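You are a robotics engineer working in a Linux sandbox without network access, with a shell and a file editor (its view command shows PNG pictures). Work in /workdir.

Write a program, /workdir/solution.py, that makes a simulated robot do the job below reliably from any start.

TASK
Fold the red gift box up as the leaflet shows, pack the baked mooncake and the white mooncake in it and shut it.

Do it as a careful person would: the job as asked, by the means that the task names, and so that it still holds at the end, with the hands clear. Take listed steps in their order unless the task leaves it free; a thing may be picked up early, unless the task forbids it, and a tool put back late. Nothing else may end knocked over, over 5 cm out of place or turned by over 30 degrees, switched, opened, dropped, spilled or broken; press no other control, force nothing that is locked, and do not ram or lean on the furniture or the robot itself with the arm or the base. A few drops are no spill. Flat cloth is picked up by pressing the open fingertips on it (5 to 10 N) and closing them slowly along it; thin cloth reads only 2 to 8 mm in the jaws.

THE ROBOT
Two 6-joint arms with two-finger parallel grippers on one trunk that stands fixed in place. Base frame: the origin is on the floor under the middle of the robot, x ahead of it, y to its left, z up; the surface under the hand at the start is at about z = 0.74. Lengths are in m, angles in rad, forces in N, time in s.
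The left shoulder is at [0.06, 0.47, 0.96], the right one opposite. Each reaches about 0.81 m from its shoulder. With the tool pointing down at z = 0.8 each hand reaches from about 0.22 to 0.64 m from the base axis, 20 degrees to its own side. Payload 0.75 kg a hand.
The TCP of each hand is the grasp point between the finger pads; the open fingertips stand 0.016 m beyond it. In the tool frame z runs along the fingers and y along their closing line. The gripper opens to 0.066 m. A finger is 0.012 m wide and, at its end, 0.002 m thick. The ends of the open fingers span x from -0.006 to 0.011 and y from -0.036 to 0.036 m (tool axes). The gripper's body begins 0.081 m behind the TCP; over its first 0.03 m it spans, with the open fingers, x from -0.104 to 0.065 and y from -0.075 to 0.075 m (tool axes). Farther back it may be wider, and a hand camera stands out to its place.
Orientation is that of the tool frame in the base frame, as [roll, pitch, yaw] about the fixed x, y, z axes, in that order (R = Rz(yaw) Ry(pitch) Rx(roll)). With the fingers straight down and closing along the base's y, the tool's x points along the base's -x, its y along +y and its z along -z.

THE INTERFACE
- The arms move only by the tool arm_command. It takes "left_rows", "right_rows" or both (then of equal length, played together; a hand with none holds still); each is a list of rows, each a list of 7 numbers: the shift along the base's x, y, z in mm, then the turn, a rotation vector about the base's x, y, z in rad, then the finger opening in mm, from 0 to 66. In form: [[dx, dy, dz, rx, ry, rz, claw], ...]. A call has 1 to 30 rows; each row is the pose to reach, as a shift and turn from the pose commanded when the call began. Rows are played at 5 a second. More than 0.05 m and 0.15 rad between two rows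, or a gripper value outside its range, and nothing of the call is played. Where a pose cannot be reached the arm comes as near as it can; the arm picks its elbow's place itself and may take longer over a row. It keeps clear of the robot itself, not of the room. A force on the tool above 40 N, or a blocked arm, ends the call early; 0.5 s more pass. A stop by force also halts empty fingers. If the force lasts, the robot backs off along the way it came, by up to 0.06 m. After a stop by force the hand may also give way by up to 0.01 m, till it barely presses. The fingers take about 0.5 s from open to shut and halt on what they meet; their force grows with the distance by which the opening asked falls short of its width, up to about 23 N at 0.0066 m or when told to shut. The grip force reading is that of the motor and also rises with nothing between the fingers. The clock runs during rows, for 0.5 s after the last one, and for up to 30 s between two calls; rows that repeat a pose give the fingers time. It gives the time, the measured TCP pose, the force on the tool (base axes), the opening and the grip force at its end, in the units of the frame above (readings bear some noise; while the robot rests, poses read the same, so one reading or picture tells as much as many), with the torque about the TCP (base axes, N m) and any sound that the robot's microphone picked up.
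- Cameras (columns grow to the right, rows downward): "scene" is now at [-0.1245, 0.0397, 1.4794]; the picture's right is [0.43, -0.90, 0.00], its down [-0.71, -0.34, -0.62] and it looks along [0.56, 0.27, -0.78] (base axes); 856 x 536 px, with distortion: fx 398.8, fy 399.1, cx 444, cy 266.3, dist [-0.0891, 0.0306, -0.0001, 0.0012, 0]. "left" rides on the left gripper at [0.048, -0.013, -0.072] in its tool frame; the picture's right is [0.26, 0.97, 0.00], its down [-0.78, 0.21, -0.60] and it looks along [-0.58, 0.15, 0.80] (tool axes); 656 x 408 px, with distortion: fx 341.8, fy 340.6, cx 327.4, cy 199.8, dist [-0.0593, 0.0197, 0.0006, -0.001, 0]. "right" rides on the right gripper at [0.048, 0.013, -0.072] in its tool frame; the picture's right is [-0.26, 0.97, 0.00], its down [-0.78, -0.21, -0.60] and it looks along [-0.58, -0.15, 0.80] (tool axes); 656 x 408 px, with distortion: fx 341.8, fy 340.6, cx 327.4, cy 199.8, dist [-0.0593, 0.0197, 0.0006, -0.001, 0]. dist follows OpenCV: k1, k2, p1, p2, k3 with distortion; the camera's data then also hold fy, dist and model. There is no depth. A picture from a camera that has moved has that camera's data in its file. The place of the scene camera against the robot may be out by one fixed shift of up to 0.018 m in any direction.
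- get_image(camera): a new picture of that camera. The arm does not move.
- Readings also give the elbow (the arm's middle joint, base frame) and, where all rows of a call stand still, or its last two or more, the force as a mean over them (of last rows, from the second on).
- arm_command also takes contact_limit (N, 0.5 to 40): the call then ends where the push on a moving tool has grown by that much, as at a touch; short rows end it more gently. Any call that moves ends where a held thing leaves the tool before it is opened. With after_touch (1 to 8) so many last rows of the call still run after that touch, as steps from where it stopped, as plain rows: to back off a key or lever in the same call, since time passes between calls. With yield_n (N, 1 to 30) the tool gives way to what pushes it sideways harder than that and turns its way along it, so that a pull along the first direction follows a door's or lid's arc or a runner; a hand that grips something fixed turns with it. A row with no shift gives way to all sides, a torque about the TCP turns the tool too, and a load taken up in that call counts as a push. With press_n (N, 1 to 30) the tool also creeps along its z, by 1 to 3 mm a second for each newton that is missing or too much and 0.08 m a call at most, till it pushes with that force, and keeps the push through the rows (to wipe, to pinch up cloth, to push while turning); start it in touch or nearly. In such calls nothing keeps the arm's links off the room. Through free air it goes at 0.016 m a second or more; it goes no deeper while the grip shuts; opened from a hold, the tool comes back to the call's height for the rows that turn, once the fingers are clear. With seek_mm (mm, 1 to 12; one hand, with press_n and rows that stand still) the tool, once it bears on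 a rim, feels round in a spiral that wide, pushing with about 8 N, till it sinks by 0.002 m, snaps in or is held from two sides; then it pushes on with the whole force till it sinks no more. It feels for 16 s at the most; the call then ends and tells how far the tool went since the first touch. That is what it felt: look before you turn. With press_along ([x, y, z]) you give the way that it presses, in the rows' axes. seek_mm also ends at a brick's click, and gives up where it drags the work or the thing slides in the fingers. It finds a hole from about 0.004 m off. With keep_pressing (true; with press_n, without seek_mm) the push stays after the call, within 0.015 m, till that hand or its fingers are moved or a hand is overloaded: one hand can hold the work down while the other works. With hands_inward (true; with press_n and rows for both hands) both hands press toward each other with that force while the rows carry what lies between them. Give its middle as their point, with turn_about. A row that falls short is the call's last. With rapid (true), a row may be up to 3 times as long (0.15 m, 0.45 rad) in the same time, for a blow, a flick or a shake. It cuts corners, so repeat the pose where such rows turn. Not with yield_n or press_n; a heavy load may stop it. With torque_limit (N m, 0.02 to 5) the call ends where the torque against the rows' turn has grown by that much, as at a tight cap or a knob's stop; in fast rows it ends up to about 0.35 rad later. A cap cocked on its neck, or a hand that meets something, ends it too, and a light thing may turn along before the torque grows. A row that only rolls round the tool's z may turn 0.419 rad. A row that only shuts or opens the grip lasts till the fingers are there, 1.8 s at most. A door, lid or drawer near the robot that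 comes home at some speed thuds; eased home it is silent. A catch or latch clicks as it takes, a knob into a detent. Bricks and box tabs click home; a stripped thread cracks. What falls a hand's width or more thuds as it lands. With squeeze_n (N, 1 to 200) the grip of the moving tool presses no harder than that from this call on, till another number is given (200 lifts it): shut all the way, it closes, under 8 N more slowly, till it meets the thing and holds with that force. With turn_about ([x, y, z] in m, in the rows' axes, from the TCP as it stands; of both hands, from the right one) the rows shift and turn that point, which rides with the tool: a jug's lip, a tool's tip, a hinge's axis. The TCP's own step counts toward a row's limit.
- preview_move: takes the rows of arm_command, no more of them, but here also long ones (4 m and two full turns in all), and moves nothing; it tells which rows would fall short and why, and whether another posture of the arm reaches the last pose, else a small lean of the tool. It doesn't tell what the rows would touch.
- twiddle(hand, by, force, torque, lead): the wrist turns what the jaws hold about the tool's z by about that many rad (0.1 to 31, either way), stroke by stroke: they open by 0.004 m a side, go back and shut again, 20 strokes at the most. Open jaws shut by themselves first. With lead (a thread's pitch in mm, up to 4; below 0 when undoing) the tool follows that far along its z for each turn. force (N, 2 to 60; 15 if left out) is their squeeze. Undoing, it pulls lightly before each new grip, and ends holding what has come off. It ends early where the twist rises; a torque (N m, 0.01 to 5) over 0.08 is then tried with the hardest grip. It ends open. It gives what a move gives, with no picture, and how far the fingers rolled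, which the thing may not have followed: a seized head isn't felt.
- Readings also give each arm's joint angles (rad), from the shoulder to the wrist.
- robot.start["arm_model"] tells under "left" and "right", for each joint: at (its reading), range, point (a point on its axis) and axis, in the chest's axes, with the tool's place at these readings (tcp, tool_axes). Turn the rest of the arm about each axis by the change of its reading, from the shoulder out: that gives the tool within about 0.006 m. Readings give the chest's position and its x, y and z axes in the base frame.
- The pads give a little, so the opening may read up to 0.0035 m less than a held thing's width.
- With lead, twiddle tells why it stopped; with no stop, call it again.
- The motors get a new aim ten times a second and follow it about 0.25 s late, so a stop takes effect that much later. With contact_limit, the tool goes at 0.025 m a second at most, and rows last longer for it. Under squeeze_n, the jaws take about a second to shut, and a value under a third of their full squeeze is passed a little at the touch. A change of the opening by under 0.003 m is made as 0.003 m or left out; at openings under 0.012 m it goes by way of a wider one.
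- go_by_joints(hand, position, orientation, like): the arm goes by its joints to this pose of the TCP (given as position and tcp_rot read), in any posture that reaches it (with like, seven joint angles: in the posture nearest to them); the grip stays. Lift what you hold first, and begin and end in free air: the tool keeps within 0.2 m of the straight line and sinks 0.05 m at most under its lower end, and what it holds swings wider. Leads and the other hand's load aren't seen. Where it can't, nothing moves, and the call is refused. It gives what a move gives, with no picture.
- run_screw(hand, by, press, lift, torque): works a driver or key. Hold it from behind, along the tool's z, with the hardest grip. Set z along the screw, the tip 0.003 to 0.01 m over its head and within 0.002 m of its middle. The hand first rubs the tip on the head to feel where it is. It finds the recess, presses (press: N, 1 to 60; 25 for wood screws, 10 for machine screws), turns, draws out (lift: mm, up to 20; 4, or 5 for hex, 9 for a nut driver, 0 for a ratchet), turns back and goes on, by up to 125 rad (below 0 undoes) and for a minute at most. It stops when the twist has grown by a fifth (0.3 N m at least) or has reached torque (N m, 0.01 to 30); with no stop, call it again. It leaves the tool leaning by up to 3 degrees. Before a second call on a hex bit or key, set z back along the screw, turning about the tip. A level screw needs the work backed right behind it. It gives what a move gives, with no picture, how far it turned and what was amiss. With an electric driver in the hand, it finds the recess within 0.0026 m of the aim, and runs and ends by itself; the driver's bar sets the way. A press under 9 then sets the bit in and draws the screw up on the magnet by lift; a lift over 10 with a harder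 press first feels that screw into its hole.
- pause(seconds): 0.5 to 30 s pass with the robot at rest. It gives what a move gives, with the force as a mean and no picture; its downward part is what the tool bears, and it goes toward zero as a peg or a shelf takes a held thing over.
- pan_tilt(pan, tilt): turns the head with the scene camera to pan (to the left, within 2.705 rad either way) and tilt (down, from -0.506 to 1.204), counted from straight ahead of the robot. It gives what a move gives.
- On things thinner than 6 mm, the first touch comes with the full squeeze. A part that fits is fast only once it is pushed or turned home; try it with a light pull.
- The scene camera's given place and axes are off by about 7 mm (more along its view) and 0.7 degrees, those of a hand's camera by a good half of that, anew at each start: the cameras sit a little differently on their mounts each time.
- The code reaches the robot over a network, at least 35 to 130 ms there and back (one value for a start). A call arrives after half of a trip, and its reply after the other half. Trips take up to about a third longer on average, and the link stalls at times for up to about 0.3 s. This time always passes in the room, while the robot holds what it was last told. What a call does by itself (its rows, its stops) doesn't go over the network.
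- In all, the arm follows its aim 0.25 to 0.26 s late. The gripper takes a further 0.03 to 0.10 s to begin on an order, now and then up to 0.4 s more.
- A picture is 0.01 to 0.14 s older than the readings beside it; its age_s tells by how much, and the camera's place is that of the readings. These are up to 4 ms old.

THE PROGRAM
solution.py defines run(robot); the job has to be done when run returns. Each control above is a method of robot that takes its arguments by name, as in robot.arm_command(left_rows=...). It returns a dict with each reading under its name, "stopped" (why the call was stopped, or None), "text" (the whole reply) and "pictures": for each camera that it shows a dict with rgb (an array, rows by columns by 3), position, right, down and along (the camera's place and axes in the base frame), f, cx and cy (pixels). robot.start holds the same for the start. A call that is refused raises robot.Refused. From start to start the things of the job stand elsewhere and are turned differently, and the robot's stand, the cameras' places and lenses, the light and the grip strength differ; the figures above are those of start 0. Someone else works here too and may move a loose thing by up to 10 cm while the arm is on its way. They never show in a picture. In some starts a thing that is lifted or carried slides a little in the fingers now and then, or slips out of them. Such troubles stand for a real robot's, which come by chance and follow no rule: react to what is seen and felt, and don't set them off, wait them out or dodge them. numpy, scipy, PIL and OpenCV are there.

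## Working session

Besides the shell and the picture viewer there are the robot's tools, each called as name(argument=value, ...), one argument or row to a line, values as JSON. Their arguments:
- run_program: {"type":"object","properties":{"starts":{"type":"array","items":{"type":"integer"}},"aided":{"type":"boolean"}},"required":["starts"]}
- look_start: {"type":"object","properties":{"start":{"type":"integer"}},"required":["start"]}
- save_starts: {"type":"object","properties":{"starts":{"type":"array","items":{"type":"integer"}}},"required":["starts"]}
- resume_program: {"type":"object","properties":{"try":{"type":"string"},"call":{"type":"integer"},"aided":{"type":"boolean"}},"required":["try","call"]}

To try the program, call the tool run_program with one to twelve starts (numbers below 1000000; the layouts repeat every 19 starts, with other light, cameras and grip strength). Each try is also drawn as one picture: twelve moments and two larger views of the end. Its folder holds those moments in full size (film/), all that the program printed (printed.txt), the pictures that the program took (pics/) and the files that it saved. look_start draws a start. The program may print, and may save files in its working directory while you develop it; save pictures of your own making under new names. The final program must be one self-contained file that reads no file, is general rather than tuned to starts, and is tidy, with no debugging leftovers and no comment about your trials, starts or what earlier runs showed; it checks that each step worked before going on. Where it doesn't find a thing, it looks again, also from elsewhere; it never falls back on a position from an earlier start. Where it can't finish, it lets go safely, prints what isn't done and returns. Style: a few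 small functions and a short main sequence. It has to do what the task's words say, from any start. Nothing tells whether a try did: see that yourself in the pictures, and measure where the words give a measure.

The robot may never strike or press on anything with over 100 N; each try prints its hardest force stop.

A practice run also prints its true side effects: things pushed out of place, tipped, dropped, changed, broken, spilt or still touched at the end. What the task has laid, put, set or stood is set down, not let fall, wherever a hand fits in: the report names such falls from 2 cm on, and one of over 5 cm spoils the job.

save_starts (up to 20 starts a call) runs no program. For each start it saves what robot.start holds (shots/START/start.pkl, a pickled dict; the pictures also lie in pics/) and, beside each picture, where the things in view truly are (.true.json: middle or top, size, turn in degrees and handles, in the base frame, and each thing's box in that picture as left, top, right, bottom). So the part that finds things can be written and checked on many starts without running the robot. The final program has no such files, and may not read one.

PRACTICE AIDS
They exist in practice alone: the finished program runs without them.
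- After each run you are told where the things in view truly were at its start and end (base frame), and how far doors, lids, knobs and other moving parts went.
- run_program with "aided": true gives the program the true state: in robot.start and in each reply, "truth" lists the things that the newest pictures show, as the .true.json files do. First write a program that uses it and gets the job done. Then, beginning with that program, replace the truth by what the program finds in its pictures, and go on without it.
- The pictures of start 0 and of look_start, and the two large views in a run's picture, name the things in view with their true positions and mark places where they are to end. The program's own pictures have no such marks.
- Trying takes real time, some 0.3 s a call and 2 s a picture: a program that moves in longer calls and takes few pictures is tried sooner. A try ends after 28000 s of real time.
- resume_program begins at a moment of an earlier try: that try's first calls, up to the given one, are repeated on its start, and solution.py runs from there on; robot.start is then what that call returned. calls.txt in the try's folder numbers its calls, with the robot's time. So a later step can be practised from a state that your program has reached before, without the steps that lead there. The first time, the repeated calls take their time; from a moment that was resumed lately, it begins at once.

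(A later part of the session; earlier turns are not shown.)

```bash
cd /workdir; echo "### 1"; grep -B5 -m1 TROUBLE runs/089_start1/printed.txt | cut -c1-330; echo "### 10"; awk '/^== 11 /{f=1} /^== 12 /{f=0} f' runs/089_start10/printed.txt | grep -v "^search\|^cake\|^look" | cut -c1-175 | awk 'NR<=16 || NR>=36' | head -34; echo "### 12";  awk '/^== 11 /{f=1} /^== 12 /{f=0} f' runs/089_start12/printed.txt | grep -v "^search\|^cake" | cut -c1-150 | head -12
```

```text
### 1
   cake white [18] [ 503. -180.  740.] seen [ 502.2 -183.4  740. ] true [ 502. -192.  755.]
  turn plan 405 [65.5  8.8] [array([ -77., -138.,    0.]), 121, np.float64(35.0)]
   drag [65.  9.] to [504. 288.] miss [-2. -6.] yaw -102 -105 l touch -0.6 lag [5.5 6.2] dz 0.3 F [-9.  1. 13.] reach 448
  turn plan 405 [0. 0.] [array([ -77., -138.,    0.]), 121, np.float64(35.0)]
  plan shove | l cost 0.53 tilt 3 az 170 cam 50
TROUBLE lay_out () the left arm stopped short: stopped in row 21 (left hand): the force on the tool passed its limit at 40 N (the readings are from after the stop); the commanded pose is now the measured one |  box [478. 226. 742.] -85 t0
### 10
== 11 lift_edge wing+ t=875 cpu 125 wall 1183
   haul l cost 0.50 grip 8.6 to [405. 160.] miss [ 2. -6.] yaw 1 inner=98 top=81 box [404. 153. 741.] 0 t0
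  plan  | l cost 0.34 tilt 12 az -80 cam 90
     0 l tip [111.4 162.   -0. ] err [-2.6 -3.1 -0.9] gap 55 F [ 8.6 -2.8 -0.5] | inner=98 top=81 box [400. 151. 742.] 2 t0
     20 l tip [ 97.8 163.4   8.7] err [-7.9 -1.7 -4.4] gap 42 F [ 5.  -3.2 -1.2] | inner=98 top=81 box [396. 149. 742.] 5 t0
     38 l tip [ 91.8 165.   17.4] err [-9.8 -0.3 -5.7] gap 42 F [ 6.  -3.1 -2.3] | inner=98 top=81 box [395. 150. 742.] 6 t0
   prise wing+ 55.3 41.8 inner=98 top=81 box [395. 150. 742.] 6 t0
   prised wing+=-3 | inner=98 top=81 box [392. 148. 742.] 7 t0
   haul l cost 0.11 grip 0.0 to [405. 160.] miss [ -7. -10.] yaw 5 inner=97 top=82 box [394. 147. 742.] 7 t0
  plan  | l cost 0.28 tilt 12 az -76 cam 94
     0 l tip [106.2 162.6   0.1] err [-4.7 -2.5 -1. ] gap 49 F [ 6.9 -1.9 -1.4] | inner=97 top=82 box [389. 143. 741.] 11 t0
     20 l tip [ 98.1 164.3   8.9] err [-8.4 -1.  -4.3] gap 44 F [ 5.3 -2.5 -2.9] | inner=97 top=82 box [387. 142. 741.] 12 t0
     38 l tip [ 93.3 166.5  19.5] err [-9.2  1.1 -4.2] gap 44 F [ 4.8 -2.7 -2.8] | inner=97 top=82 box [387. 142. 742.] 12 t0
   prise wing+ 49.3 43.6 inner=97 top=82 box [387. 142. 742.] 12 t0
   prised  | inner=97 top=82 box [385. 141. 742.] 13 t0
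   haul l cost 0.14 grip 8.6 to [405. 160.] miss [ 1. -9.] yaw 3 inner=97 top=82 box [401. 153. 741.] 3 t0
   prise wing+ 59.9 43.0 top=83 box [394. 151. 741.] 2 t0
   prised wing+=-4 | top=83 box [391. 150. 742.] 3 t0
TROUBLE lift_edge ('wing+',) the edge of the wing+ does not lift | top=83 box [391. 150. 742.] 3 t0
survey [  1.2 400.  155.    0.1] {'baked': array([ 502.4, -183.1,  740. ]), 'white': array([ 384.2, -184.6,  740. ])}
   haul l cost 0.06 grip 9.2 to [405. 160.] miss [ 1. -2.] yaw 1 top=83 box [402. 159. 742.] 1 t0
  plan  | l cost 0.35 tilt 12 az -80 cam 90
     0 l tip [119.3 165.1  -0.2] err [ 0.5  0.6 -1.8] gap 64 F [ 8.4 -0.7 13.8] | top=83 box [402. 159. 742.] 1 t0
     20 l tip [116.6 165.6  13.9] err [ 0.1  0.9 -1.9] gap 62 F [ 7.4 -1.8 11.4] | top=83 wing+=20 box [403. 159. 742.] 1 t0
     38 l tip [ 97.8 165.4  19.9] err [-5.6  0.8 -4.8] gap 45 F [-0.7 -2.2 10.3] | top=83 wing+=9 box [404. 159. 742.] 1 t0
   prise wing+ 63.5 44.8 top=83 wing+=9 box [404. 159. 742.] 1 t0
   prised wing+=7 | top=83 wing+=9 box [401. 158. 742.] 1 t0
  plan  | l cost 0.35 tilt 12 az -79 cam 91
     0 l tip [117.8 164.3  -0.2] err [-0.4 -0.1 -1.7] gap 62 F [ 7.8 -1.9 12.9] | top=83 wing+=9 box [401. 158. 742.] 1 t0
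     20 l tip [114.9 164.2  13.6] err [-0.7 -0.2 -2.1] gap 61 F [ 6.4 -3.1 11. ] | top=83 wing+=29 box [401. 158. 742.] 1 t0
     38 l tip [107.2 165.1  24.9] err [-2.   0.3 -2.4] gap 57 F [ 5.5 -2.2 11.3] | top=83 wing+=48 box [401. 158. 742.] 2 t0
   prise wing+ 62.5 57.2 top=83 wing+=48 box [401. 158. 742.] 2 t0
   prised wing+=19 | top=83 wing+=20 box [400. 158. 742.] 2 t0
### 12
== 11 lift_edge wing+ t=895 cpu 115 wall 1166
look 96 l n 59 share 0.59 mis 0.00 step [-0.2 -0.6 -0.1] [ 0. -0. -0.] 
look 97 l n 49 share 0.28 mis 0.15 step [-0.5  2.1  0.5] [-0.   0.  -0.1] 
look 98 l n 106 share 0.27 mis 0.06 step [1.1 3.4 2.9] [ 0.1  0.2 -0.2] 
look 99 l n 64 share 0.12 mis 0.20 step [ 9.  18.7 12.2] [ 0.  -0.1  0.1] 
look 100 l n 102 share 0.22 mis 0.09 step [-4.8  6.   4.9] [ 0.2  1.8 -2.1] 
look 101 l n 85 share 0.21 mis 0.12 step [ 6.9 -4.9 -4.7] [-0.1  1.9 -2.2] 
TROUBLE lift_edge ('wing+',) cannot make out the box's place | inner=97 top=82 box [402.  95. 741.] 2 t0
survey [  1.2 395.   95.    0. ] {'baked': array([ 493.1, -192.3,  740. ]), 'white': array([ 381.1, -185.7,  740. ])}
look 103 l n 68 share 0.50 mis 0.00 step [ 1.4 -0.9 -0.2] [ 0.1 -0.   0.1] 
   haul l cost 0.30 grip 8.7 to [405. 160.] miss [ 2. -3.] yaw 0 inner=98 top=82 box [404. 161. 741.] 1 t0
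  plan  | l cost 0.35 tilt 12 az -80 cam 90
```

```bash
cd /workdir; grep -h "   prise " runs/089_start*/printed.txt | awk '{n=$2; a=0; for(i=5;i<=NF;i++){split($i,p,"="); if(p[1]==n) a=p[2]} printf "%s:%s ", n, a; if(n=="flap") print ""}'; echo; sed -n 60,197p dev/vis.py
```

```text
top:24 top:25 side+:39 side-:39 wing+:37 wing-:39 flap:37 
top:26 side+:38 side-:38 wing+:0 wing+:0 wing+:0 wing+:0 wing+:0 wing+:9 wing+:48 wing-:40 flap:38 
top:5 top:8 side+:36 side-:38 wing+:7 wing-:37 flap:38 
top:4 top:27 side+:38 side-:39 wing+:37 wing-:38 flap:38 
top:5 top:6 top:24 side+:35 side-:37 top:26 top:29 side+:38 side-:38 wing+:38 wing-:39 flap:38 
top:22 top:27 side+:39 side-:38 wing+:37 wing-:39 flap:38 
top:20 top:27 side+:39 side-:38 wing+:9 wing-:39 flap:38 
top:25 side+:37 side-:36 wing+:37 wing-:38 flap:38 
top:5 top:30 side+:11 side-:38 wing+:35 wing-:38 flap:38 
top:26 top:29 side+:38 side-:38 wing+:10 wing-:39 flap:38 
top:23 top:26 side+:37 side-:38 wing+:36 wing-:39 flap:39 

        step = np.linalg.norm(log[:, 5:-3] - log[:, 3:-5], axis=2)
        return step * red[:, 2:-6] * (1 - np.maximum(dark[:, 8:], dark[:, 6:-2])) * self.holds(line[:, 4:-4])


def peaks(strength, floor):
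    """For each row the offset of the best peak from the middle, near ones preferred, and whether there is one."""
    reach = strength.shape[1] // 2
    offsets = np.arange(-reach, reach + 1)
    a, b, c = strength[:, :-2], strength[:, 1:-1], strength[:, 2:]
    worth = np.where((b >= a) & (b > c) & (b > floor), np.minimum(b, 0.5), 0) * (1 - 0.7 * abs(offsets[1:-1]) / reach)
    rows, best = np.arange(len(b)), worth.argmax(1)
    a, b, c = a[rows, best], b[rows, best], c[rows, best]
    return offsets[best + 1] + 0.5 * (a - c) / np.minimum(a - 2 * b + c, -1e-6), worth[rows, best] > 0


def image_edges(view, points, tangents, outward):
    """Pixels and outward image normals of edge points given in the camera's frame."""
    pixels = view.pixels(points)
    normals = (view.pixels(points + tangents) - pixels)[:, ::-1] * (1, -1)
    normals *= np.sign(((view.pixels(points + outward) - pixels) * normals).sum(1))[:, None]
    return pixels, normals / (np.linalg.norm(normals, axis=1)[:, None] + 1e-9)


def box_edges(view, box, angles, skip=(), masked=True):
    """The box's edges as they should appear; box is its frame in the camera's frame."""
    names, points, normals = visible_edges(inv(box)[:3, 3], angles)
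    frames = {name: box @ T for name, T in fold(angles).items()}
    placed = carry(frames, names, points)
    pixels, across = image_edges(view, placed, carry(frames, names, points + np.cross(normals, Z)) - placed,
                                 carry(frames, names, points + normals) - placed)
    keep = view.holds(pixels) & (placed[:, 2] > 20) & ~np.isin(names, skip)
    if masked and keep.any():
        keep[keep] = view.sample(view.near_dark, pixels[keep, None])[:, 0] < 0.5
    return names[keep], points[keep], pixels[keep], across[keep]


def scan_hinge(view, box, angles, name, skip):
    """The angle of this hinge that suits the picture best, whatever was expected."""
    def support(angle):
        _, _, pixels, normals = box_edges(view, box, {**angles, name: angle}, skip)
        strength = view.card_edges(pixels, normals, 3) * (1 - abs(np.arange(-3, 4)) / 8) if len(pixels) else np.zeros((0, 1))
        return (np.interp(strength.max(1), (0.03, 0.15), (-0.6, 0.6)).sum()) - min(abs(angle - angles[name]) / 8, 4)

    return max(np.arange(-56., 150, 2), key=support)


def fit_box(view, box, spread, angles, free, reaches, x, skip=()):
    """Move the box (a frame in the camera's frame) and its free hinges onto the picture's edges.

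    spread is the covariance of its shift and turn about the fingertips, free the uncertainty of each
    free hinge. Gives that shift and turn, their covariance, the angles, and the share of edges found."""
    scale = scipy.linalg.block_diag(np.linalg.cholesky(spread), np.diag(list(free.values())))

    def state(x):
        x = scale @ x
        return nudge(PIVOT, x[:6]) @ box, {**angles, **{n: angles.get(n, 0) + d for n, d in zip(free, x[6:])}}

    def project(x):
        T, bends = state(x)
        return view.pixels(apply(T, carry(fold(bends), names, points)))

    for reach in reaches:
        names, points, pixels, normals = box_edges(view, *state(x), skip)
        if len(names) < 10:
            return None
        offset, found = peaks(view.card_edges(pixels, normals, reach), 0.08)
        J = np.stack([((project(x + 0.01 * e) - pixels) * normals).sum(1) / 0.01 for e in np.eye(len(x))], 1)
        step, H = robust_step(J, offset, found, x, max(reach / 6, 0.6), 0.15)
        x += step
    good = found & (abs(offset - J @ step) < 1.5)
    spread = scale @ inv(H) @ scale.T
    return SimpleNamespace(step=(scale @ x)[:6], spread=spread[:6, :6], angles=state(x)[1],
                           doubt=dict(zip(free, np.sqrt(np.diag(spread)[6:]))),
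                           support={n: np.where(found, 1, -2)[names == n].sum() for n in PANELS},
                           info=dict(pixels=pixels, res=offset - J @ step, found=found, names=names),  #D
                           count=good.sum(), share=good.mean(), box=state(x)[0])


def find_edges(view, box, spread, angles, doubt, unsure):
    """The best fit from several starts: first without the unsure hinges, which are then sought one by one."""
    wide = np.sqrt(np.trace(spread[:3, :3])) > 6 or any(d > 6 for n, d in doubt.items() if n not in unsure)
    fit = None
    for seed in range(12):
        new = fit_box(view, box, spread, angles, doubt, (40, 40) * int(wide) + (24, 14, 8, 5, 3, 3),
                      np.random.default_rng(seed).normal(size=6 + len(doubt)) * (seed > 0), family(unsure))
        if new and (fit is None or new.count > fit.count):
            fit = new
        if fit and fit.share > 0.8 - 0.03 * seed:
            break
    if fit and unsure:
        angles = dict(fit.angles)
        for i, name in enumerate(unsure):
            angles[name] = scan_hinge(view, fit.box, angles, name, family(unsure[i + 1:]))
        start = np.r_[np.linalg.solve(np.linalg.cholesky(spread), fit.step), np.zeros(len(doubt))]
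        fit = fit_box(view, box, spread, angles, {**doubt, **dict.fromkeys(unsure, 6)}, (8, 5, 3, 3), start)
    return fit


def finger_edges(gap):
    """Points, tangents and outward directions along the outline of both fingertips (tool frame)."""
    rows = []
    for side in (1, -1):
        a, b, a_up, b_up = (np.array([[8.75, 0.4, 16.85], [-1.3, 0, 15.95], [15, 13.55, -14], [-18.5, 4.6, -34]])
                            + Y * gap / 2) * (1, side, 1)
        for start, end, outward in ((a, a_up, X), (b, b_up, -X), (a, b, Z)):
            rows += [(point, unit(end - start), outward) for point in np.linspace(start, end, 14)[2:-2]]
    return [np.array(column) for column in zip(*rows)]


def fit_fingers(view, tool, gap):
    """The tool's frame in the camera's frame, from the outline of the fingertips; None if they don't show."""
    points, tangents, outward = finger_edges(gap)
    sigma, x = np.array([4, 4, 5, 0.004, 0.004, 0.004]), np.zeros(6)

    def state(x):
        return nudge(np.zeros(3), x * sigma) @ tool

    for reach in (45, 45, 30, 15, 8, 4, 3):
        T = state(x)
        pixels, normals = image_edges(view, apply(T, points), tangents @ T[:3, :3].T, outward @ T[:3, :3].T)
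        line = pixels[:, None] + np.arange(-reach - 4, reach + 5)[None, :, None] * normals[:, None]
        light, dark = view.sample(view.rgb.max(2), line), view.sample(view.dark, line)
        offset, found = peaks((light[:, 5:-3] - light[:, 3:-5]) / 200 * dark[:, :-8] * (1 - dark[:, 8:]), 0.08)
        J = np.stack([((view.pixels(apply(state(x + 0.01 * e), points)) - pixels) * normals).sum(1) / 0.01
                      for e in np.eye(6)], 1)
        step = robust_step(J, offset, found, x, max(reach / 5, 0.5))[0]
        x += step
    return state(x) if (found & (abs(offset - J @ step) < 1)).mean() > 0.85 else None


def robust_step(J, offset, found, x, scale, worth=1.0):
    """A least-squares step that shrugs off false matches; x is in units of its own uncertainty."""
    step = np.zeros(len(x))
    for _ in range(8):
        weight = worth * found / (scale ** 2 + (offset - J @ step) ** 2)
        H = J.T @ (J * weight[:, None]) + np.eye(len(x))
        step = np.linalg.solve(H, J.T @ (weight * offset) - x)
    return step, H
```

```bash
cd /workdir; ls; ls dev; wc -l dev/*.py; cat dev/mk.sh; cat dev/geom.py dev/box.py
```

```text
dev
pics
runs
shots
solution.py
start0
arm.py
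box.py
cakes.py
dbg.py
ed.py
fake.py
ff.sh
find.py
fitlag.py
geo.py
geom.py
kin.py
looks.py
main.py
mk.sh
mont.py
old
pics.py
plot.py
relook.py
show.py
steps.py
sum.sh
trueposes.json
util.py
vis.py
world.py
x2.py
   224 dev/arm.py
   113 dev/box.py
   117 dev/cakes.py
    66 dev/dbg.py
     9 dev/ed.py
    57 dev/fake.py
    77 dev/find.py
    31 dev/fitlag.py
    28 dev/geo.py
    48 dev/geom.py
    18 dev/kin.py
     8 dev/looks.py
    78 dev/main.py
    14 dev/mont.py
     8 dev/pics.py
    19 dev/plot.py
    19 dev/relook.py
    15 dev/show.py
   751 dev/steps.py
    16 dev/util.py
   197 dev/vis.py
   257 dev/world.py
    15 dev/x2.py
  2185 total
#!/bin/bash
# mk.sh ['python line'] : the dev build, with that line appended
cd /workdir/dev; (cat geom.py box.py vis.py find.py arm.py world.py steps.py cakes.py main.py show.py dbg.py; echo "$1") > ../solution.py
import re
from contextlib import contextmanager, suppress
from itertools import product
from types import SimpleNamespace

import cv2
import numpy as np
import scipy.linalg
from scipy.spatial import cKDTree
from scipy.spatial.transform import Rotation

X, Y, Z = np.eye(3)
TABLE = 740.0                      # all lengths are in mm


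def unit(v):
    v = np.asarray(v, float)
    return v / np.linalg.norm(v)


def rot(axis, degrees):
    return cv2.Rodrigues(unit(axis) * np.radians(degrees))[0]


def rotvec(R):
    return Rotation.from_matrix(R).as_rotvec()


def frame(R=np.eye(3), p=(0, 0, 0)):
    T = np.eye(4)
    T[:3, :3], T[:3, 3] = R, p
    return T


def about(point, R):
    return frame(R, point - R @ point)


def nudge(point, step):
    """A shift step[:3] with a turn step[3:] about the point."""
    return frame(p=step[:3]) @ about(point, cv2.Rodrigues(np.array(step[3:], float))[0])


def apply(T, points):
    return np.asarray(points, float) @ T[:3, :3].T + T[:3, 3]


inv = np.linalg.inv

# ---------------------------------------------------------------- the box
# Box frame: origin on the table under the middle of the bottom, y toward the lid.
CARD = 2.9


def mirrored(half):
    return half + [(-x, y) for x, y in reversed(half)]


def make_panels():
    """name: (parent, point on the hinge, direction away from the hinge, outline), lying flat."""
    panels = {
        'bottom': (None, (0, 0), (0, 1), mirrored([(81.5, -51.6), (81.5, 51.6)])),
        'front': ('bottom', (0, -51.6), (0, -1), mirrored([(82.7, -102.8), (82.7, -56), (81, -51.6)])),
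        'top': ('front', (0, -102.8), (0, -1), mirrored([(78.5, -109.6), (78.5, -102.8)])),
        'inner': ('top', (0, -109.6), (0, -1), mirrored(
            [(27.5, -157.8), (30, -160.8), (60, -160.8), (62.5, -157.8), (76.2, -157.8), (78.5, -109.6)])),
        'back': ('bottom', (0, 51.6), (0, 1), mirrored([(80.9, 51.6), (80.9, 102.6)])),
        'lid': ('back', (0, 102.6), (0, 1), mirrored([(76.9, 102.6), (76.9, 195.6)])),
        'flap': ('lid', (0, 195.6), (0, 1), mirrored([(71.5, 195.6), (60, 237.7)])),
    }
    for s, mark in ((1, '+'), (-1, '-')):
        for name, parent, hinge, away, outline in (
                ('side', 'bottom', (81.5, 0), (1, 0), [(81.5, -48.2), (132, -48.2), (132, 48.2), (81.5, 48.2)]),
                ('fear', 'side' + mark, (106, -48.2), (0, -1),
                 [(84.3, -48.2), (84.3, -107.3), (120, -107.3), (130.2, -87), (130.2, -48.2)]),
                ('bear', 'side' + mark, (106, 48.2), (0, 1),
                 [(130.2, 48.2), (130.2, 87), (119.5, 106.4), (84, 106.4), (84, 48.2)]),
                ('wing', 'lid', (76.9, 164.5), (1, 0),
                 [(76.9, 108.5), (84, 109.5), (92, 115), (101, 124), (108, 135), (119, 157), (119, 172), (76.9, 189.5)])):
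            panels[name + mark] = (parent, (s * hinge[0], hinge[1]), (s * away[0], away[1]),
                                   [(s * x, y) for x, y in outline][::s])
    return panels


PANELS = make_panels()
SLOTS = [[(s * x, y) for x, y in ((26, -47.2), (26, -42.3), (63, -42.3), (63, -47.2))][::s] for s in (1, -1)]


def fold(angles):
    """The frame of each panel in the box frame, at these hinge angles."""
    frames = {}
    for name, (parent, hinge, away, _) in PANELS.items():
        turn = rot(np.cross((*away, 0), Z), angles.get(name, 0))
        frames[name] = frames.get(parent, np.eye(4)) @ about(np.array((*hinge, CARD / 2)), turn)
    return frames


def family(names):
    """These panels and all that hang on them."""
    names = list(names)
    for name, (parent, *_) in PANELS.items():
        names += [name] * (parent in names)
    return names


def make_outline():
    """Points along all edges: panel, place, outward normal, and the crease on which each lies."""
    rows = []
    for name, (_, _, _, outline) in PANELS.items():
        for loop in [outline] + (SLOTS if name == 'bottom' else []):
            for a, b in zip(np.array(loop), np.roll(loop, -1, 0)):
                count = int(np.linalg.norm(b - a) / 3)
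                normal = np.cross((*unit(b - a), 0), Z) if count else None
                for point in np.linspace(a, b, count + 2)[1:-1]:
                    crease = [n for n, (parent, hinge, away, _) in PANELS.items() if parent and name in (n, parent)
                              and abs(np.dot(point - hinge, away)) < 0.1]
                    rows.append((name, (*point, CARD / 2), normal, crease[0] if crease else ''))
    return [np.array(column) for column in zip(*rows)]


def make_chart():
    """Which panel covers each square millimetre of the flat blank."""
    chart = np.full((500, 500), -1, np.int32)
    for i, (_, _, _, outline) in enumerate(PANELS.values()):
        cv2.fillPoly(chart, [np.int32(np.round(outline)) + 250], i)
    return chart


OUTLINE, CHART = make_outline(), make_chart()


def hidden(points, eye, frames):
    """Which of these points (box frame) lie behind a panel."""
    behind = np.zeros(len(points), bool)
    for i, T in enumerate(frames.values()):
        p, e = apply(inv(T), points) - Z * CARD / 2, apply(inv(T), eye) - Z * CARD / 2
        share = p[:, 2] / (p[:, 2] - e[2] + 1e-9)
        hit = np.clip(p + share[:, None] * (e - p) + 250.5, 0, 499).astype(int)
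        behind |= (share > 0) & (share < 1) & (abs(p[:, 2]) > 0.2) & (CHART[hit[:, 1], hit[:, 0]] == i)
    return behind


def visible_edges(eye, angles):
    """The edge points seen from the eye: their panels, places and normals in the panels' own frames."""
    names, points, normals, creases = OUTLINE
    frames, points = fold(angles), points.copy()
    keep = np.array([not c or angles.get(c, 0) > 40 for c in creases]) & (names != 'top')
    keep &= (names != creases) | ~np.isin(names, ('wing+', 'wing-', 'flap'))
    for name, T in frames.items():
        sight = apply(inv(T), eye) - points[names == name]
        points[names == name, 2] += CARD / 2 * np.sign(sight[:, 2])
        keep[names == name] &= abs(sight[:, 2]) > 0.12 * np.linalg.norm(sight, axis=1)
    keep &= ~hidden(carry(frames, names, points), eye, frames)
    return names[keep], points[keep], normals[keep]


def carry(frames, names, points):
    placed = np.empty_like(points)
    for name, T in frames.items():
        placed[names == name] = apply(T, points[names == name])
    return placed
```

```bash
cd /workdir; cat dev/arm.py dev/world.py
```

```text
# ---------------------------------------------------------------- the arms
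SHOULDER = {'left': np.array([60., 470, 960]), 'right': np.array([60., -470, 960])}
UPPER, FOREARM, HAND = np.array([59.55, 0, 300]), 300.0, 199.8
PLAY = np.array([4.8, 10.4, 7.8, 2, 2, 4]) / 1000          # rad that friction holds each joint back
GIVE = np.array([4, 2.6, 2.65, 11, 7, 20]) / 1000          # rad that it gives for each N m
DOWN = np.diag([-1., 1, -1])
TIP = np.array([3.7, 0, 16.3])                             # between the fingertips, in the tool's frame


class Trouble(Exception):
    """A step did not go as planned."""


def spin(axis, angle):
    return cv2.Rodrigues(axis * angle)[0]


def chain(side, q):
    """The tool's frame, and a point on each joint's axis and that axis."""
    waist = spin(Z, q[0])
    upper = waist @ spin(Y, q[1])
    fore = upper @ spin(Y, q[2])
    rolled = fore @ spin(Z, q[3])
    tool = rolled @ spin(Y, q[4]) @ spin(Z, q[5])
    shoulder = SHOULDER[side]
    elbow = shoulder + upper @ UPPER
    wrist = elbow + fore[:, 2] * FOREARM
    return (frame(tool, wrist + tool[:, 2] * HAND), np.array([shoulder, shoulder, elbow, wrist, wrist, wrist]),
            np.array([Z, waist[:, 1], waist[:, 1], fore[:, 2], rolled[:, 1], tool[:, 2]]))


def joints(side, T):
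    """The joint angles that put the tool there."""
    x, y, z = T[:3, 3] - T[:3, 2] * HAND - SHOULDER[side]
    upper, offset, out = np.linalg.norm(UPPER), np.arctan2(UPPER[0], UPPER[2]), np.hypot(x, y)
    bend = np.arccos(np.clip((out ** 2 + z ** 2 - upper ** 2 - FOREARM ** 2) / (2 * upper * FOREARM), -1, 1))
    q = [np.arctan2(y, x), np.arctan2(out, z) - np.arctan2(FOREARM * np.sin(bend), upper + FOREARM * np.cos(bend))
         - offset, bend + offset]
    M = (spin(Z, q[0]) @ spin(Y, q[1] + q[2])).T @ T[:3, :3]
    return np.array(q + [np.arctan2(M[1, 2], M[0, 2]), np.arccos(np.clip(M[2, 2], -1, 1)), np.arctan2(M[2, 1], -M[2, 0])])


def strain(side, T):
    """How near this pose takes the arm to its limits; from 1 on it is out of bounds."""
    _, shoulder, elbow, roll, pitch, turn = np.degrees(joints(side, T))
    return max((95 - elbow) / 55, (elbow - 120) / 40, (shoulder - 30) / 36, (abs(roll) - 70) / 60,
               (45 - pitch) / 30, (pitch - 90) / 30, (abs(turn) - 120) / 45, 0)


def give(side, q, push):
    """How far the joints give under the arm's own weight and while the fingertips push with this force."""
    tool, points, axes = chain(side, q)
    torque = np.zeros(6)
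    for force, place, count in ((-7.8 * Z, points[1:3].mean(0), 2), (-7.8 * Z, points[2:4].mean(0), 3),
                                (-8.8 * Z, apply(tool, (-10, 0, -110)), 6), (-push, apply(tool, TIP), 6)):
        torque[:count] += (axes * np.cross(place - points, force / 1000)).sum(1)[:count]
    return GIVE * torque


def between(side, A, B, share):
    """On the straight way from A to B, turned as the joints would turn it."""
    a, b = joints(side, A), joints(side, B)
    turn = rotvec(B[:3, :3] @ A[:3, :3].T)
    direct = np.linalg.norm(turn) < 0.3 and abs(a - b).max() < 1
    R = spin(turn, share) @ A[:3, :3] if direct else chain(side, a + (b - a) * share)[0][:3, :3]
    return frame(R, A[:3, 3] + (B[:3, 3] - A[:3, 3]) * share)


def apart(A, B):
    """Distance and angle (degrees) between two frames."""
    return np.linalg.norm(A[:3, 3] - B[:3, 3]), np.degrees(np.linalg.norm(rotvec(A[:3, :3] @ B[:3, :3].T)))


def wrapped(angle):
    return (angle + np.pi) % (2 * np.pi) - np.pi


class Arm:
    """One arm, driven in true poses: its errors of reading, its sag and its friction are allowed for."""
    MIDDLE = np.array([400, 150, TABLE])

    def __init__(self, robot, side):
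        self.robot, self.side = robot, side
        self.signs = np.array([-1, 1, 1, -1, 1, -1]) if side == 'left' else np.ones(6)
        self.error = np.zeros(12)          # of the six joints; shift and turn of the whole arm
        self.laden = False                 # whether it carries a cake
        self.lens = View(robot.start['pictures'][side])
        self.clicks = 0                    # heard while it moved
        self.take(robot.start)
        self.mount, self.mount_seen = inv(self.lens.pose) @ self.read, False      # the tool in the camera's frame
        self.command, self.aim, self.gap = self.read, self.read, round(self.opening)
        self.lead, self.trim, self.push = np.zeros(6), np.zeros(3), np.zeros(3)

    def take(self, reply):
        self.read = frame(Rotation.from_euler('xyz', reply[self.side + '_tcp_rot']).as_matrix(),
                          np.array(reply[self.side + '_position']) * 1000)
        self.q = np.delete(reply[self.side + '_joint angles'], 2) * self.signs
        self.q[:3] = joints(self.side, self.read)[:3]
        self.opening = reply[self.side + '_finger_gap'] * 1000
        self.reply = reply
        self.clicks += str(reply.get('heard')).count('click')

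    def pose(self, error=None):
        error = self.error if error is None else error
        return nudge(self.MIDDLE, error[6:]) @ chain(self.side, self.q + error[:6])[0]

    def motors(self, T):
        return joints(self.side, inv(nudge(self.MIDDLE, self.error[6:])) @ T) - self.error[:6]

    def view(self):
        """A new picture of this hand's camera, with the camera where it truly is."""
        view = View(self.robot.get_image(camera=self.side)['pictures'][self.side])
        mount = None if self.mount_seen else fit_fingers(view, self.mount, self.opening)
        if not self.mount_seen: print('mount',self.side,None if mount is None else (mount[:3,3]-self.mount[:3,3]))  #D
        if mount is not None:
            self.mount, self.mount_seen = mount, True
        view.pose = self.pose() @ inv(self.mount)
        return view

    def anchor(self, T):
        """Go there by the joints, which also makes the commanded pose known."""
        q = self.motors(T)
        self.aim, self.lead, self.push = T, np.zeros(6), np.zeros(3)
        self.command = chain(self.side, q - give(self.side, q, self.push))[0]
        self.take(self.robot.go_by_joints(
            hand=self.side, position=(self.command[:3, 3] / 1000).tolist(), like=np.insert(q * self.signs, 2, 0).tolist(),
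            orientation=Rotation.from_matrix(self.command[:3, :3]).as_euler('xyz').tolist()))

    def rows(self, steps):
        """Rows for these (pose, opening, push) steps, which become the arm's aim."""
        start, before, rows = self.command, self.motors(self.aim), []
        for self.aim, self.gap, self.push in steps:
            last, q = self.command, self.motors(frame(p=self.trim) @ self.aim)
            self.lead = np.clip(self.lead + 10 * wrapped(self.motors(self.aim) - before), -PLAY, PLAY)
            before = self.motors(self.aim)
            self.command = chain(self.side, q + self.lead - give(self.side, q, self.push))[0]
            count = int(max(np.divide(apart(last, self.command), (48, 8.2)))) + 1
            for T in (between(self.side, last, self.command, (i + 1) / count) for i in range(count)):
                rows.append([*map(float, T[:3, 3] - start[:3, 3]), *map(float, rotvec(T[:3, :3] @ start[:3, :3].T)),
                             float(np.clip(self.gap, 0, 66))])
        return rows

    def steps(self, path, pace):
        """The waypoints (pose[, opening[, push]]) cut into steps of at most pace mm."""
        steps, (A, a, f) = [], (self.aim, self.gap, self.push)
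        for B, b, g in ((*point, None, None)[:3] for point in path):
            b, g = a if b is None else b, np.zeros(3) if g is None else g
            turn = sum(apart(between(self.side, A, B, i / 4), between(self.side, A, B, (i + 1) / 4))[1] for i in range(4))
            count = int(max(apart(A, B)[0] + np.linalg.norm(g - f), turn * max(pace / 6.5, 1.2), abs(b - a) / 2) / pace) + 1
            steps += [(between(self.side, A, B, s), a + (b - a) * s, f + (g - f) * s) for s in np.arange(1, count + 1) / count]
            A, a, f = B, b, g
        return steps

    def halted(self):
        self.command, self.aim, self.lead, self.push = self.read, self.pose(), np.zeros(6), np.zeros(3)

    def follow(self, path, pace=8, **options):
        steps = self.steps(path, pace)
        while steps:
            self.take(self.robot.arm_command(**{self.side + '_rows': self.rows(steps[:26])}, **options))
            why = self.reply['stopped'] or 'out of reach' * ('out of reach' in self.reply['text'])
            if why:
                self.halted()
                if 'left the tool' not in why or self.laden:
                    raise Trouble(f'the {self.side} arm stopped short: {why}')
            steps = self.steps(steps[int(re.search(r'row (\d+)', why + ' row 26')[1]):], pace * 2) if why else steps[26:]

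    def go(self, T=None, gap=None, push=None, pace=30, **options):
        self.follow([(self.aim if T is None else T, gap, push)], pace, **options)

    def rise(self, height, gap=None):
        self.go(frame(p=Z * height) @ self.aim, gap, pace=min(30, height / 2))

    def insist(self, direction, most):
        """Push harder along this direction, with at most so many N, until the hand has got to its aim."""
        for _ in range(5):
            miss = (self.aim[:3, 3] - self.pose()[:3, 3]) @ direction
            more = min(0.9 * miss, most - self.push @ direction)
            if more < 1:
                break
            self.go(push=self.push + more * direction, pace=4)
        return miss

    def settle(self, within=0.7):
        """In free air: take out what is left between the aim and the pose."""
        for _ in range(4):
            aim, miss = self.aim, self.aim[:3, 3] - self.pose()[:3, 3]
            if not within < np.linalg.norm(miss) < 8:
                break
            self.trim = np.clip(self.trim + 0.4 * miss, -4, 4)
            self.aim = self.pose()
            self.go(aim)


def lean(azimuth, tilt, heading):
    """A hand whose closing line heads that way when upright, leaning back toward the azimuth (all in degrees)."""
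    return rot(rot(Z, azimuth) @ Y, tilt) @ rot(Z, heading - 90) @ DOWN


def fingertip(R, point, finger=0, gap=0):
    """The pose with this finger's tip (+1, -1; 0: between both) over the point and its lowest corner at that height."""
    corners = [(x, s * (gap / 2 + y), 0) for x in (-5, 5) for y in (0, 2) for s in ((finger,) if finger else (1, -1))]
    offset = R @ (TIP + Y * finger * gap / 2)
    offset[2] = ((TIP + corners) @ R[2]).min()
    return frame(R, point - offset)


def block(*spans):
    """Points on a grid that fills these (from, to) spans."""
    axes = [np.linspace(a, b, int(abs(b - a) / 16) + 2) for a, b in spans]
    return np.stack(np.meshgrid(*axes), -1).reshape(-1, 3)


BODY = np.vstack([block((-22, 22), (-75, 75), (-69, -100)), block((45, 65), (-25, 25), (-68, -100)),
                  block((-108, -22), (-22, 22), (-89, -124)), block((-30, 30), (-32, 32), (-115, -215))])
FINGER = np.array([(x, y, TIP[2] - d) for d in np.arange(0, 85, 6) for x in (-1.3 - 0.345 * d, 3.7, 8.75 + 0.2 * d)
                   for y in (0.09 * d, 2 + 0.46 * d)])


def hull(T, gap, pad=0):
    """Points on the hand; its body may be padded."""
    body = BODY + pad * np.sign(BODY - (0, 0, -100))
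    return apply(T, np.vstack([body] + [(FINGER + Y * gap / 2) * (1, s, 1) for s in (1, -1)]))

# ---------------------------------------------------------------- what is known
CAKES, CAKE_RADIUS, CAKE_HEIGHT = ('baked', 'white'), 27.5, 31.0
PLATFORM = (182, 872)                      # the robot's own platform lies nearer and lower than this


class World:
    """The arms and the box, with one joint estimate of the arms' errors and the box's place."""
    ARM_SPREAD = np.r_[np.radians([0.8, 0.8, 0.8, 2.5, 3, 4]), 7, 7, 7, np.radians([0.4, 0.4, 0.4])]
    JITTER = np.r_[[0.45] * 3, [0.002] * 3]

    def __init__(self, robot):
        self.robot = robot
        self.arms = self.left, self.right = Arm(robot, 'left'), Arm(robot, 'right')
        self.state = np.zeros(27)
        self.left.error, self.right.error, self.place = self.state[:12], self.state[12:24], self.state[24:]
        self.spread = np.diag(np.r_[self.ARM_SPREAD, self.ARM_SPREAD, 0, 0, 0] ** 2)
        self.angles = {name: 0.0 for name in PANELS}
        self.doubt = {}                    # of the hinges that have been bent, in degrees
        self.locked = False                # whether the front wall is
        self.handled = []                  # the hinges that a hand has been at since they were last measured
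        self.cakes, self.packed = {}, {}   # the cakes on the table; those in the box, in its frame
        self.edge = 250.0                  # how far ahead the table begins
        self.scene_shift = np.zeros(3)     # the error of the scene camera's place
        self.astray = False                # whether the last picture showed the box out of its place
        self.mishaps = 0                   # in the step at hand; after them, other ways are tried
        self.dice = np.random.default_rng(0)

    def other(self, arm):
        return self.right if arm is self.left else self.left

    def clicks(self):
        return self.left.clicks + self.right.clicks

    def box(self, place=None):
        x, y, yaw = self.place if place is None else place
        return frame(spin(Z, yaw), (x, y, TABLE))

    @contextmanager
    def supposing(self, place):
        here, self.place[:] = self.place.copy(), place
        try:
            yield
        finally:
            self.place[:] = here

    def panel(self, name, changed=()):
        return self.box() @ fold({**self.angles, **dict(changed)})[name]

    def hinge(self, name, changed=()):
        """A frame on this hinge: x leads away from it in the parent's plane, z is the parent's inward normal."""
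        parent, point, away, _ = PANELS[name]
        return self.panel(parent, changed) @ frame(np.array([(*away, 0), np.cross(Z, (*away, 0)), Z]).T, (*point, CARD / 2))

    def loosen(self, shift, turn):
        """The box may have moved by about so many mm and degrees."""
        self.spread[24:, 24:] += np.diag([shift, shift, np.radians(turn)]) ** 2

    def expect(self, name, angle, doubt):
        self.angles[name] = angle
        self.doubt = {n: d for n, d in {**self.doubt, name: doubt}.items() if d}

    def look(self, arm, *unsure):
        """Update the estimate from this hand's picture, seeking the unsure hinges anew; the first one must show."""
        view, part = arm.view(), slice(0, 12) if arm is self.left else slice(12, 24)
        for cake in self.packed.values() if self.angles['lid'] < 70 else ():
            view.mask(apply(self.box(), cake + CAKE * (1.15, 1.15, 1)))

        def seen(state):
            return arm.mount @ inv(arm.pose(state[part])) @ self.box(state[24:])

        box, G = seen(self.state), np.zeros((6, 27))
        for i in range(27):
            change = seen(self.state + 1e-4 * np.eye(27)[i]) @ inv(box)
            G[:, i] = np.r_[apply(change, PIVOT) - PIVOT, rotvec(change[:3, :3])] / 1e-4
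        spread = G @ self.spread @ G.T + np.diag(self.JITTER ** 2)
        fit = find_edges(view, box, spread, self.angles, self.doubt, unsure)
        self.misfit = misfit(view, *((fit.box, fit.angles) if fit else (box, self.angles)))  #D
        self.astray = misfit(view, box, self.angles) > 0.04
        DEBUG(self, arm, view, box, fit, spread, unsure)  #D
        if not (fit and fit.count > 40 and fit.share - 4 * misfit(view, fit.box, fit.angles) > 0.5 and arm.mount_seen):
            return False
        vague = [n for n in unsure if sum(fit.support[m] for m in family([n])) < 12 or fit.doubt[n] > 2.5]
        if unsure and unsure[0] in vague:
            return False
        if np.linalg.norm(fit.step[:3]) > 10 and fit.step @ inv(spread) @ fit.step > 40:
            print('   surprise',fit.step[:3])  #D
            self.loosen(25, 5)
            spread = G @ self.spread @ G.T + np.diag(self.JITTER ** 2)
        gain = self.spread @ G.T @ inv(spread)
        self.state += gain @ fit.step
        self.spread -= gain @ (spread - fit.spread) @ gain.T
        self.angles.update({name: angle for name, angle in fit.angles.items() if name not in vague})
        self.doubt.update({name: max(doubt, 1.5) for name, doubt in fit.doubt.items() if name not in vague})
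        self.handled = self.handled * (not unsure)
        return True

    def check(self, arm):
        """A last look before a hand comes down on the box."""
        if not self.look(arm) and self.astray:
            raise Trouble('the box is not where it was')

    def viewpoints(self, arm, names):
        """Poses of this hand from which these panels show their angles well, the best first."""
        target = np.mean([apply(self.panel(n), (*np.mean(PANELS[n][3], 0), 0)) for n in names], 0)
        other, near = hull(self.other(arm).aim, self.other(arm).gap, 10), 160 + min(6 * np.sqrt(self.spread[24, 24]), 130)
        obstacles, views = np.vstack([self.obstacles(), other]), []
        for distance in near + np.array([0, 50, 120, 200, 290]):
            turns = [lean(bearing(SHOULDER[arm.side] - target), tilt, heading) for tilt in (5, 30) for heading in range(0, 360, 30)]
            aside = apply(inv(arm.mount), np.array([0, -0.15, 1]) * distance)
            if len(views) < 14:
                views += self.rank([Move(arm, [(frame(R, target - R @ aside), 66)], distance / 500) for R in turns], obstacles)
        for view in views:
            T = view.path[0][0]
            box = arm.mount @ inv(T) @ self.box()
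            hands = apply(arm.mount @ inv(T), np.vstack([hull(T, 66), other]))
            panels, points, pixels, normals = box_edges(arm.lens, box, self.angles, masked=False)
            clear = cKDTree(arm.lens.pixels(hands[hands[:, 2] > 15])).query(pixels)[0] > 20
            worth = [min(clear[~np.isin(panels, family(set(names) - {'bottom'}))].sum(), 150) / 3]
            for name in set(names) - {'bottom'}:
                turned = apply(box, carry(fold({**self.angles, name: self.angles[name] + 1}), panels, points))
                worth.append(np.minimum(abs(((arm.lens.pixels(turned) - pixels) * normals).sum(1)), 1.5)[clear].sum())
            view.penalty += view.cost / 2 + sum(apart(arm.aim, T)) / 600 + sum(20 / (value + 1) for value in worth)
        return [view.path[0][0] for view in sorted(views, key=lambda view: view.penalty)]

    def tour(self, arm, names, count, step=35):
        """Take the hand to so many viewpoints, one after the other, that differ by this many degrees."""
        visited = []
        for T in self.viewpoints(arm, names or ['bottom']):
            if len(visited) < count and all(apart(T, A)[1] > step for A in visited):
                visited.append(T)
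                self.travel(arm, T, 66)
                yield T

    def inspect(self, arm, *names):
        """Find the box's place and measure these hinges, from several places if need be."""
        if not names and self.look(arm):
            return
        for _ in self.tour(arm, names, 4):
            if self.look(arm, *[name for name in names if name != 'bottom']):
                return
            self.loosen(6, 3)
        raise Trouble(f"cannot make out the box's {' and '.join(names) or 'place'}")

    def calibrate(self, arm):
        """Look at the box from many sides, which shows the errors of this arm."""
        self.park(self.other(arm))
        self.inspect(arm, 'bottom')
        seen = [self.look(arm) for _ in self.tour(arm, (), 5, 45)]
        print('calib',arm.side,seen,np.degrees(arm.error[:6]),arm.error[6:9],self.place[:2],'%.1f'%np.degrees(self.place[2]),tstr(arm.reply))  #D
        if not all(seen[-1:]) or sum(seen) < len(seen) / 2:
            raise Trouble(f'the {arm.side} hand does not see the box')

    def scenes(self):
        """Pictures of the scene camera with both hands out of the way; the head turns for each further one."""
        for arm in self.arms:
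            self.park(arm)
        for pan in (None, -0.1, 0.8, 0.4):
            if pan is not None:
                self.robot.pan_tilt(pan=pan, tilt=0.9)
            view = View(self.robot.get_image(camera='scene')['pictures']['scene'])
            view.pose[:3, 3] += self.scene_shift
            yield view

    def survey(self, measure):
        """Find the box and the loose cakes anew with the scene camera; then measure the box with the nearer hand."""
        found, cakes = (0,), {name: None for name in CAKES if name not in self.packed}
        turns = np.arange(-180, 180, 4) if max(self.angles.values()) < 25 else np.arange(-44, 45, 4)
        for view in self.scenes():
            found = max(found, search_box(view, self.angles, wrapped(self.place[2] + np.radians(turns))))
            cakes = {name: search_cake(view, name == 'baked', Arm.MIDDLE * (1, 0, 1), 450) if cake is None else cake
                     for name, cake in cakes.items()}
            if found[0] > 0.7 and all(cake is not None for cake in cakes.values()):
                break
        self.cakes = {name: cake for name, cake in cakes.items() if cake is not None}
        print('survey',np.array(found),cakes)  #D
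        if found[0] < 0.35:
            raise Trouble('cannot find the box')
        self.place[:] = found[1:]
        self.loosen(18, 4)
        rough = self.box()[:3, 3]
        measure(self.left if self.place[1] > 0 else self.right)
        shift = self.box()[:3, 3] - rough
        if np.linalg.norm(shift) < 70:
            self.scene_shift += shift
            self.cakes = {name: cake + shift for name, cake in self.cakes.items()}

    def card(self, changed=()):
        """Points all over the card, in the box's frame, and the panel of each."""
        names = np.array(list(PANELS))[CHART[SURFACE[:, 1] + 250, SURFACE[:, 0] + 250]]
        return names, carry(fold({**self.angles, **dict(changed)}), names, SURFACE + Z * CARD / 2)

    def obstacles(self, spare=(), changed=()):
        """Points on the cakes and on the raised panels, except the spared ones."""
        names, card = self.card(changed)
        return np.vstack([apply(self.box(), card[(card[:, 2] > 8) & ~np.isin(names, spare)]), np.zeros((1, 3))]
                         + [cake + CAKE for cake in self.cakes.values()]
                         + [apply(self.box(), cake + CAKE) for cake in self.packed.values()])

    def cost(self, arm, poses, obstacles):
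        """How awkward these (pose, opening) pairs are for the arm; from 1 on they cannot be used."""
        costs = [strain(arm.side, pose[0]) for pose in poses]
        if max(costs) >= 1:
            return max(costs) + 10
        for T, gap, *_ in poses:
            x, y, z = (points := hull(T, gap)).T
            room = min(obstacles.query(points, distance_upper_bound=20)[0].min(), z[:len(BODY)].min() - TABLE,
                       np.maximum(x - PLATFORM[0], z - PLATFORM[1]).min() + 4, self.beyond(points).min())
            costs.append(max(16 - room, 0) / 12)
        return max(costs) + 0.1 * np.mean(costs) - 0.1

    def beyond(self, points):
        """How far these points keep from what stands around the free part of the table."""
        x, y, z = np.moveaxis(points, -1, 0)
        return np.minimum(np.max([self.edge + 310 + np.minimum(0.5 * (z - TABLE), 70) - x, y - 120, z - 1020], 0),
                          np.max([self.edge + 170 - x, 430 - y, z - 1020], 0))

    def rank(self, options, obstacles):
        """The usable ones of these moves, the least awkward first."""
        tree = cKDTree(obstacles)
        moves = [SimpleNamespace(**{**vars(move), 'cost': self.cost(move.arm, sample(move.path), tree)}) for move in options]
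        for move in moves:
            move.penalty += 0.12 * max(self.mishaps - 1, 0) * self.dice.random()
        return sorted((move for move in moves if move.cost < 1), key=lambda move: move.cost + move.penalty)

    def travel(self, arm, T, gap=None, spare=()):
        """Take the hand there by a way that keeps clear of everything."""
        gap, other = arm.gap if gap is None else gap, self.other(arm)
        obstacles = cKDTree(np.vstack([self.obstacles(spare), hull(other.aim, other.gap, 6)]))

        def lifted(A, height):
            return frame(p=Z * max(TABLE + height - A[2, 3], 0)) @ A

        def awkward(way):
            poses = [(between(arm.side, A, B, share), max(gap, arm.gap)) for A, B in zip([arm.aim] + way, way)
                     for share in np.linspace(0, 1, 3 + int(apart(A, B)[0] / 20 + apart(A, B)[1] / 10))[1:-1]]
            return self.cost(arm, poses, obstacles)

        ways = [[T]] + [[lifted(arm.aim, height), *via, lifted(T, height), T]
                        for via in ([], [REST[arm.side]]) for height in (90, 130, 180, 250)]
        enough = max(0.6, self.cost(arm, [(arm.aim, arm.gap), (T, gap)], obstacles) + 0.05)
        way = next((way for way in ways if awkward(way) < enough), None) or min(ways, key=awkward)
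        arm.follow([(A, gap) for A in way], 40)

    def park(self, arm):
        if apart(arm.aim, REST[arm.side])[0] > 20:
            self.travel(arm, REST[arm.side])


def sample(path):
    return path[::len(path) // 6 + 1] + path[-1:] * (len(path) > 5)


SURFACE = np.array([(x, y, 0) for x in range(-132, 133, 6) for y in range(-160, 240, 6) if CHART[y + 250, x + 250] >= 0])
CAKE = np.array([(r * np.cos(a), r * np.sin(a), z) for a in np.arange(0, 6.28, 0.3)
                 for r, z in ((CAKE_RADIUS, 8), (CAKE_RADIUS, 19), (CAKE_RADIUS, CAKE_HEIGHT), (13, CAKE_HEIGHT))])
REST = {'left': frame(lean(0, 0, 60), (290, 370, 930)), 'right': frame(lean(0, 0, 120), (290, -270, 930))}
```

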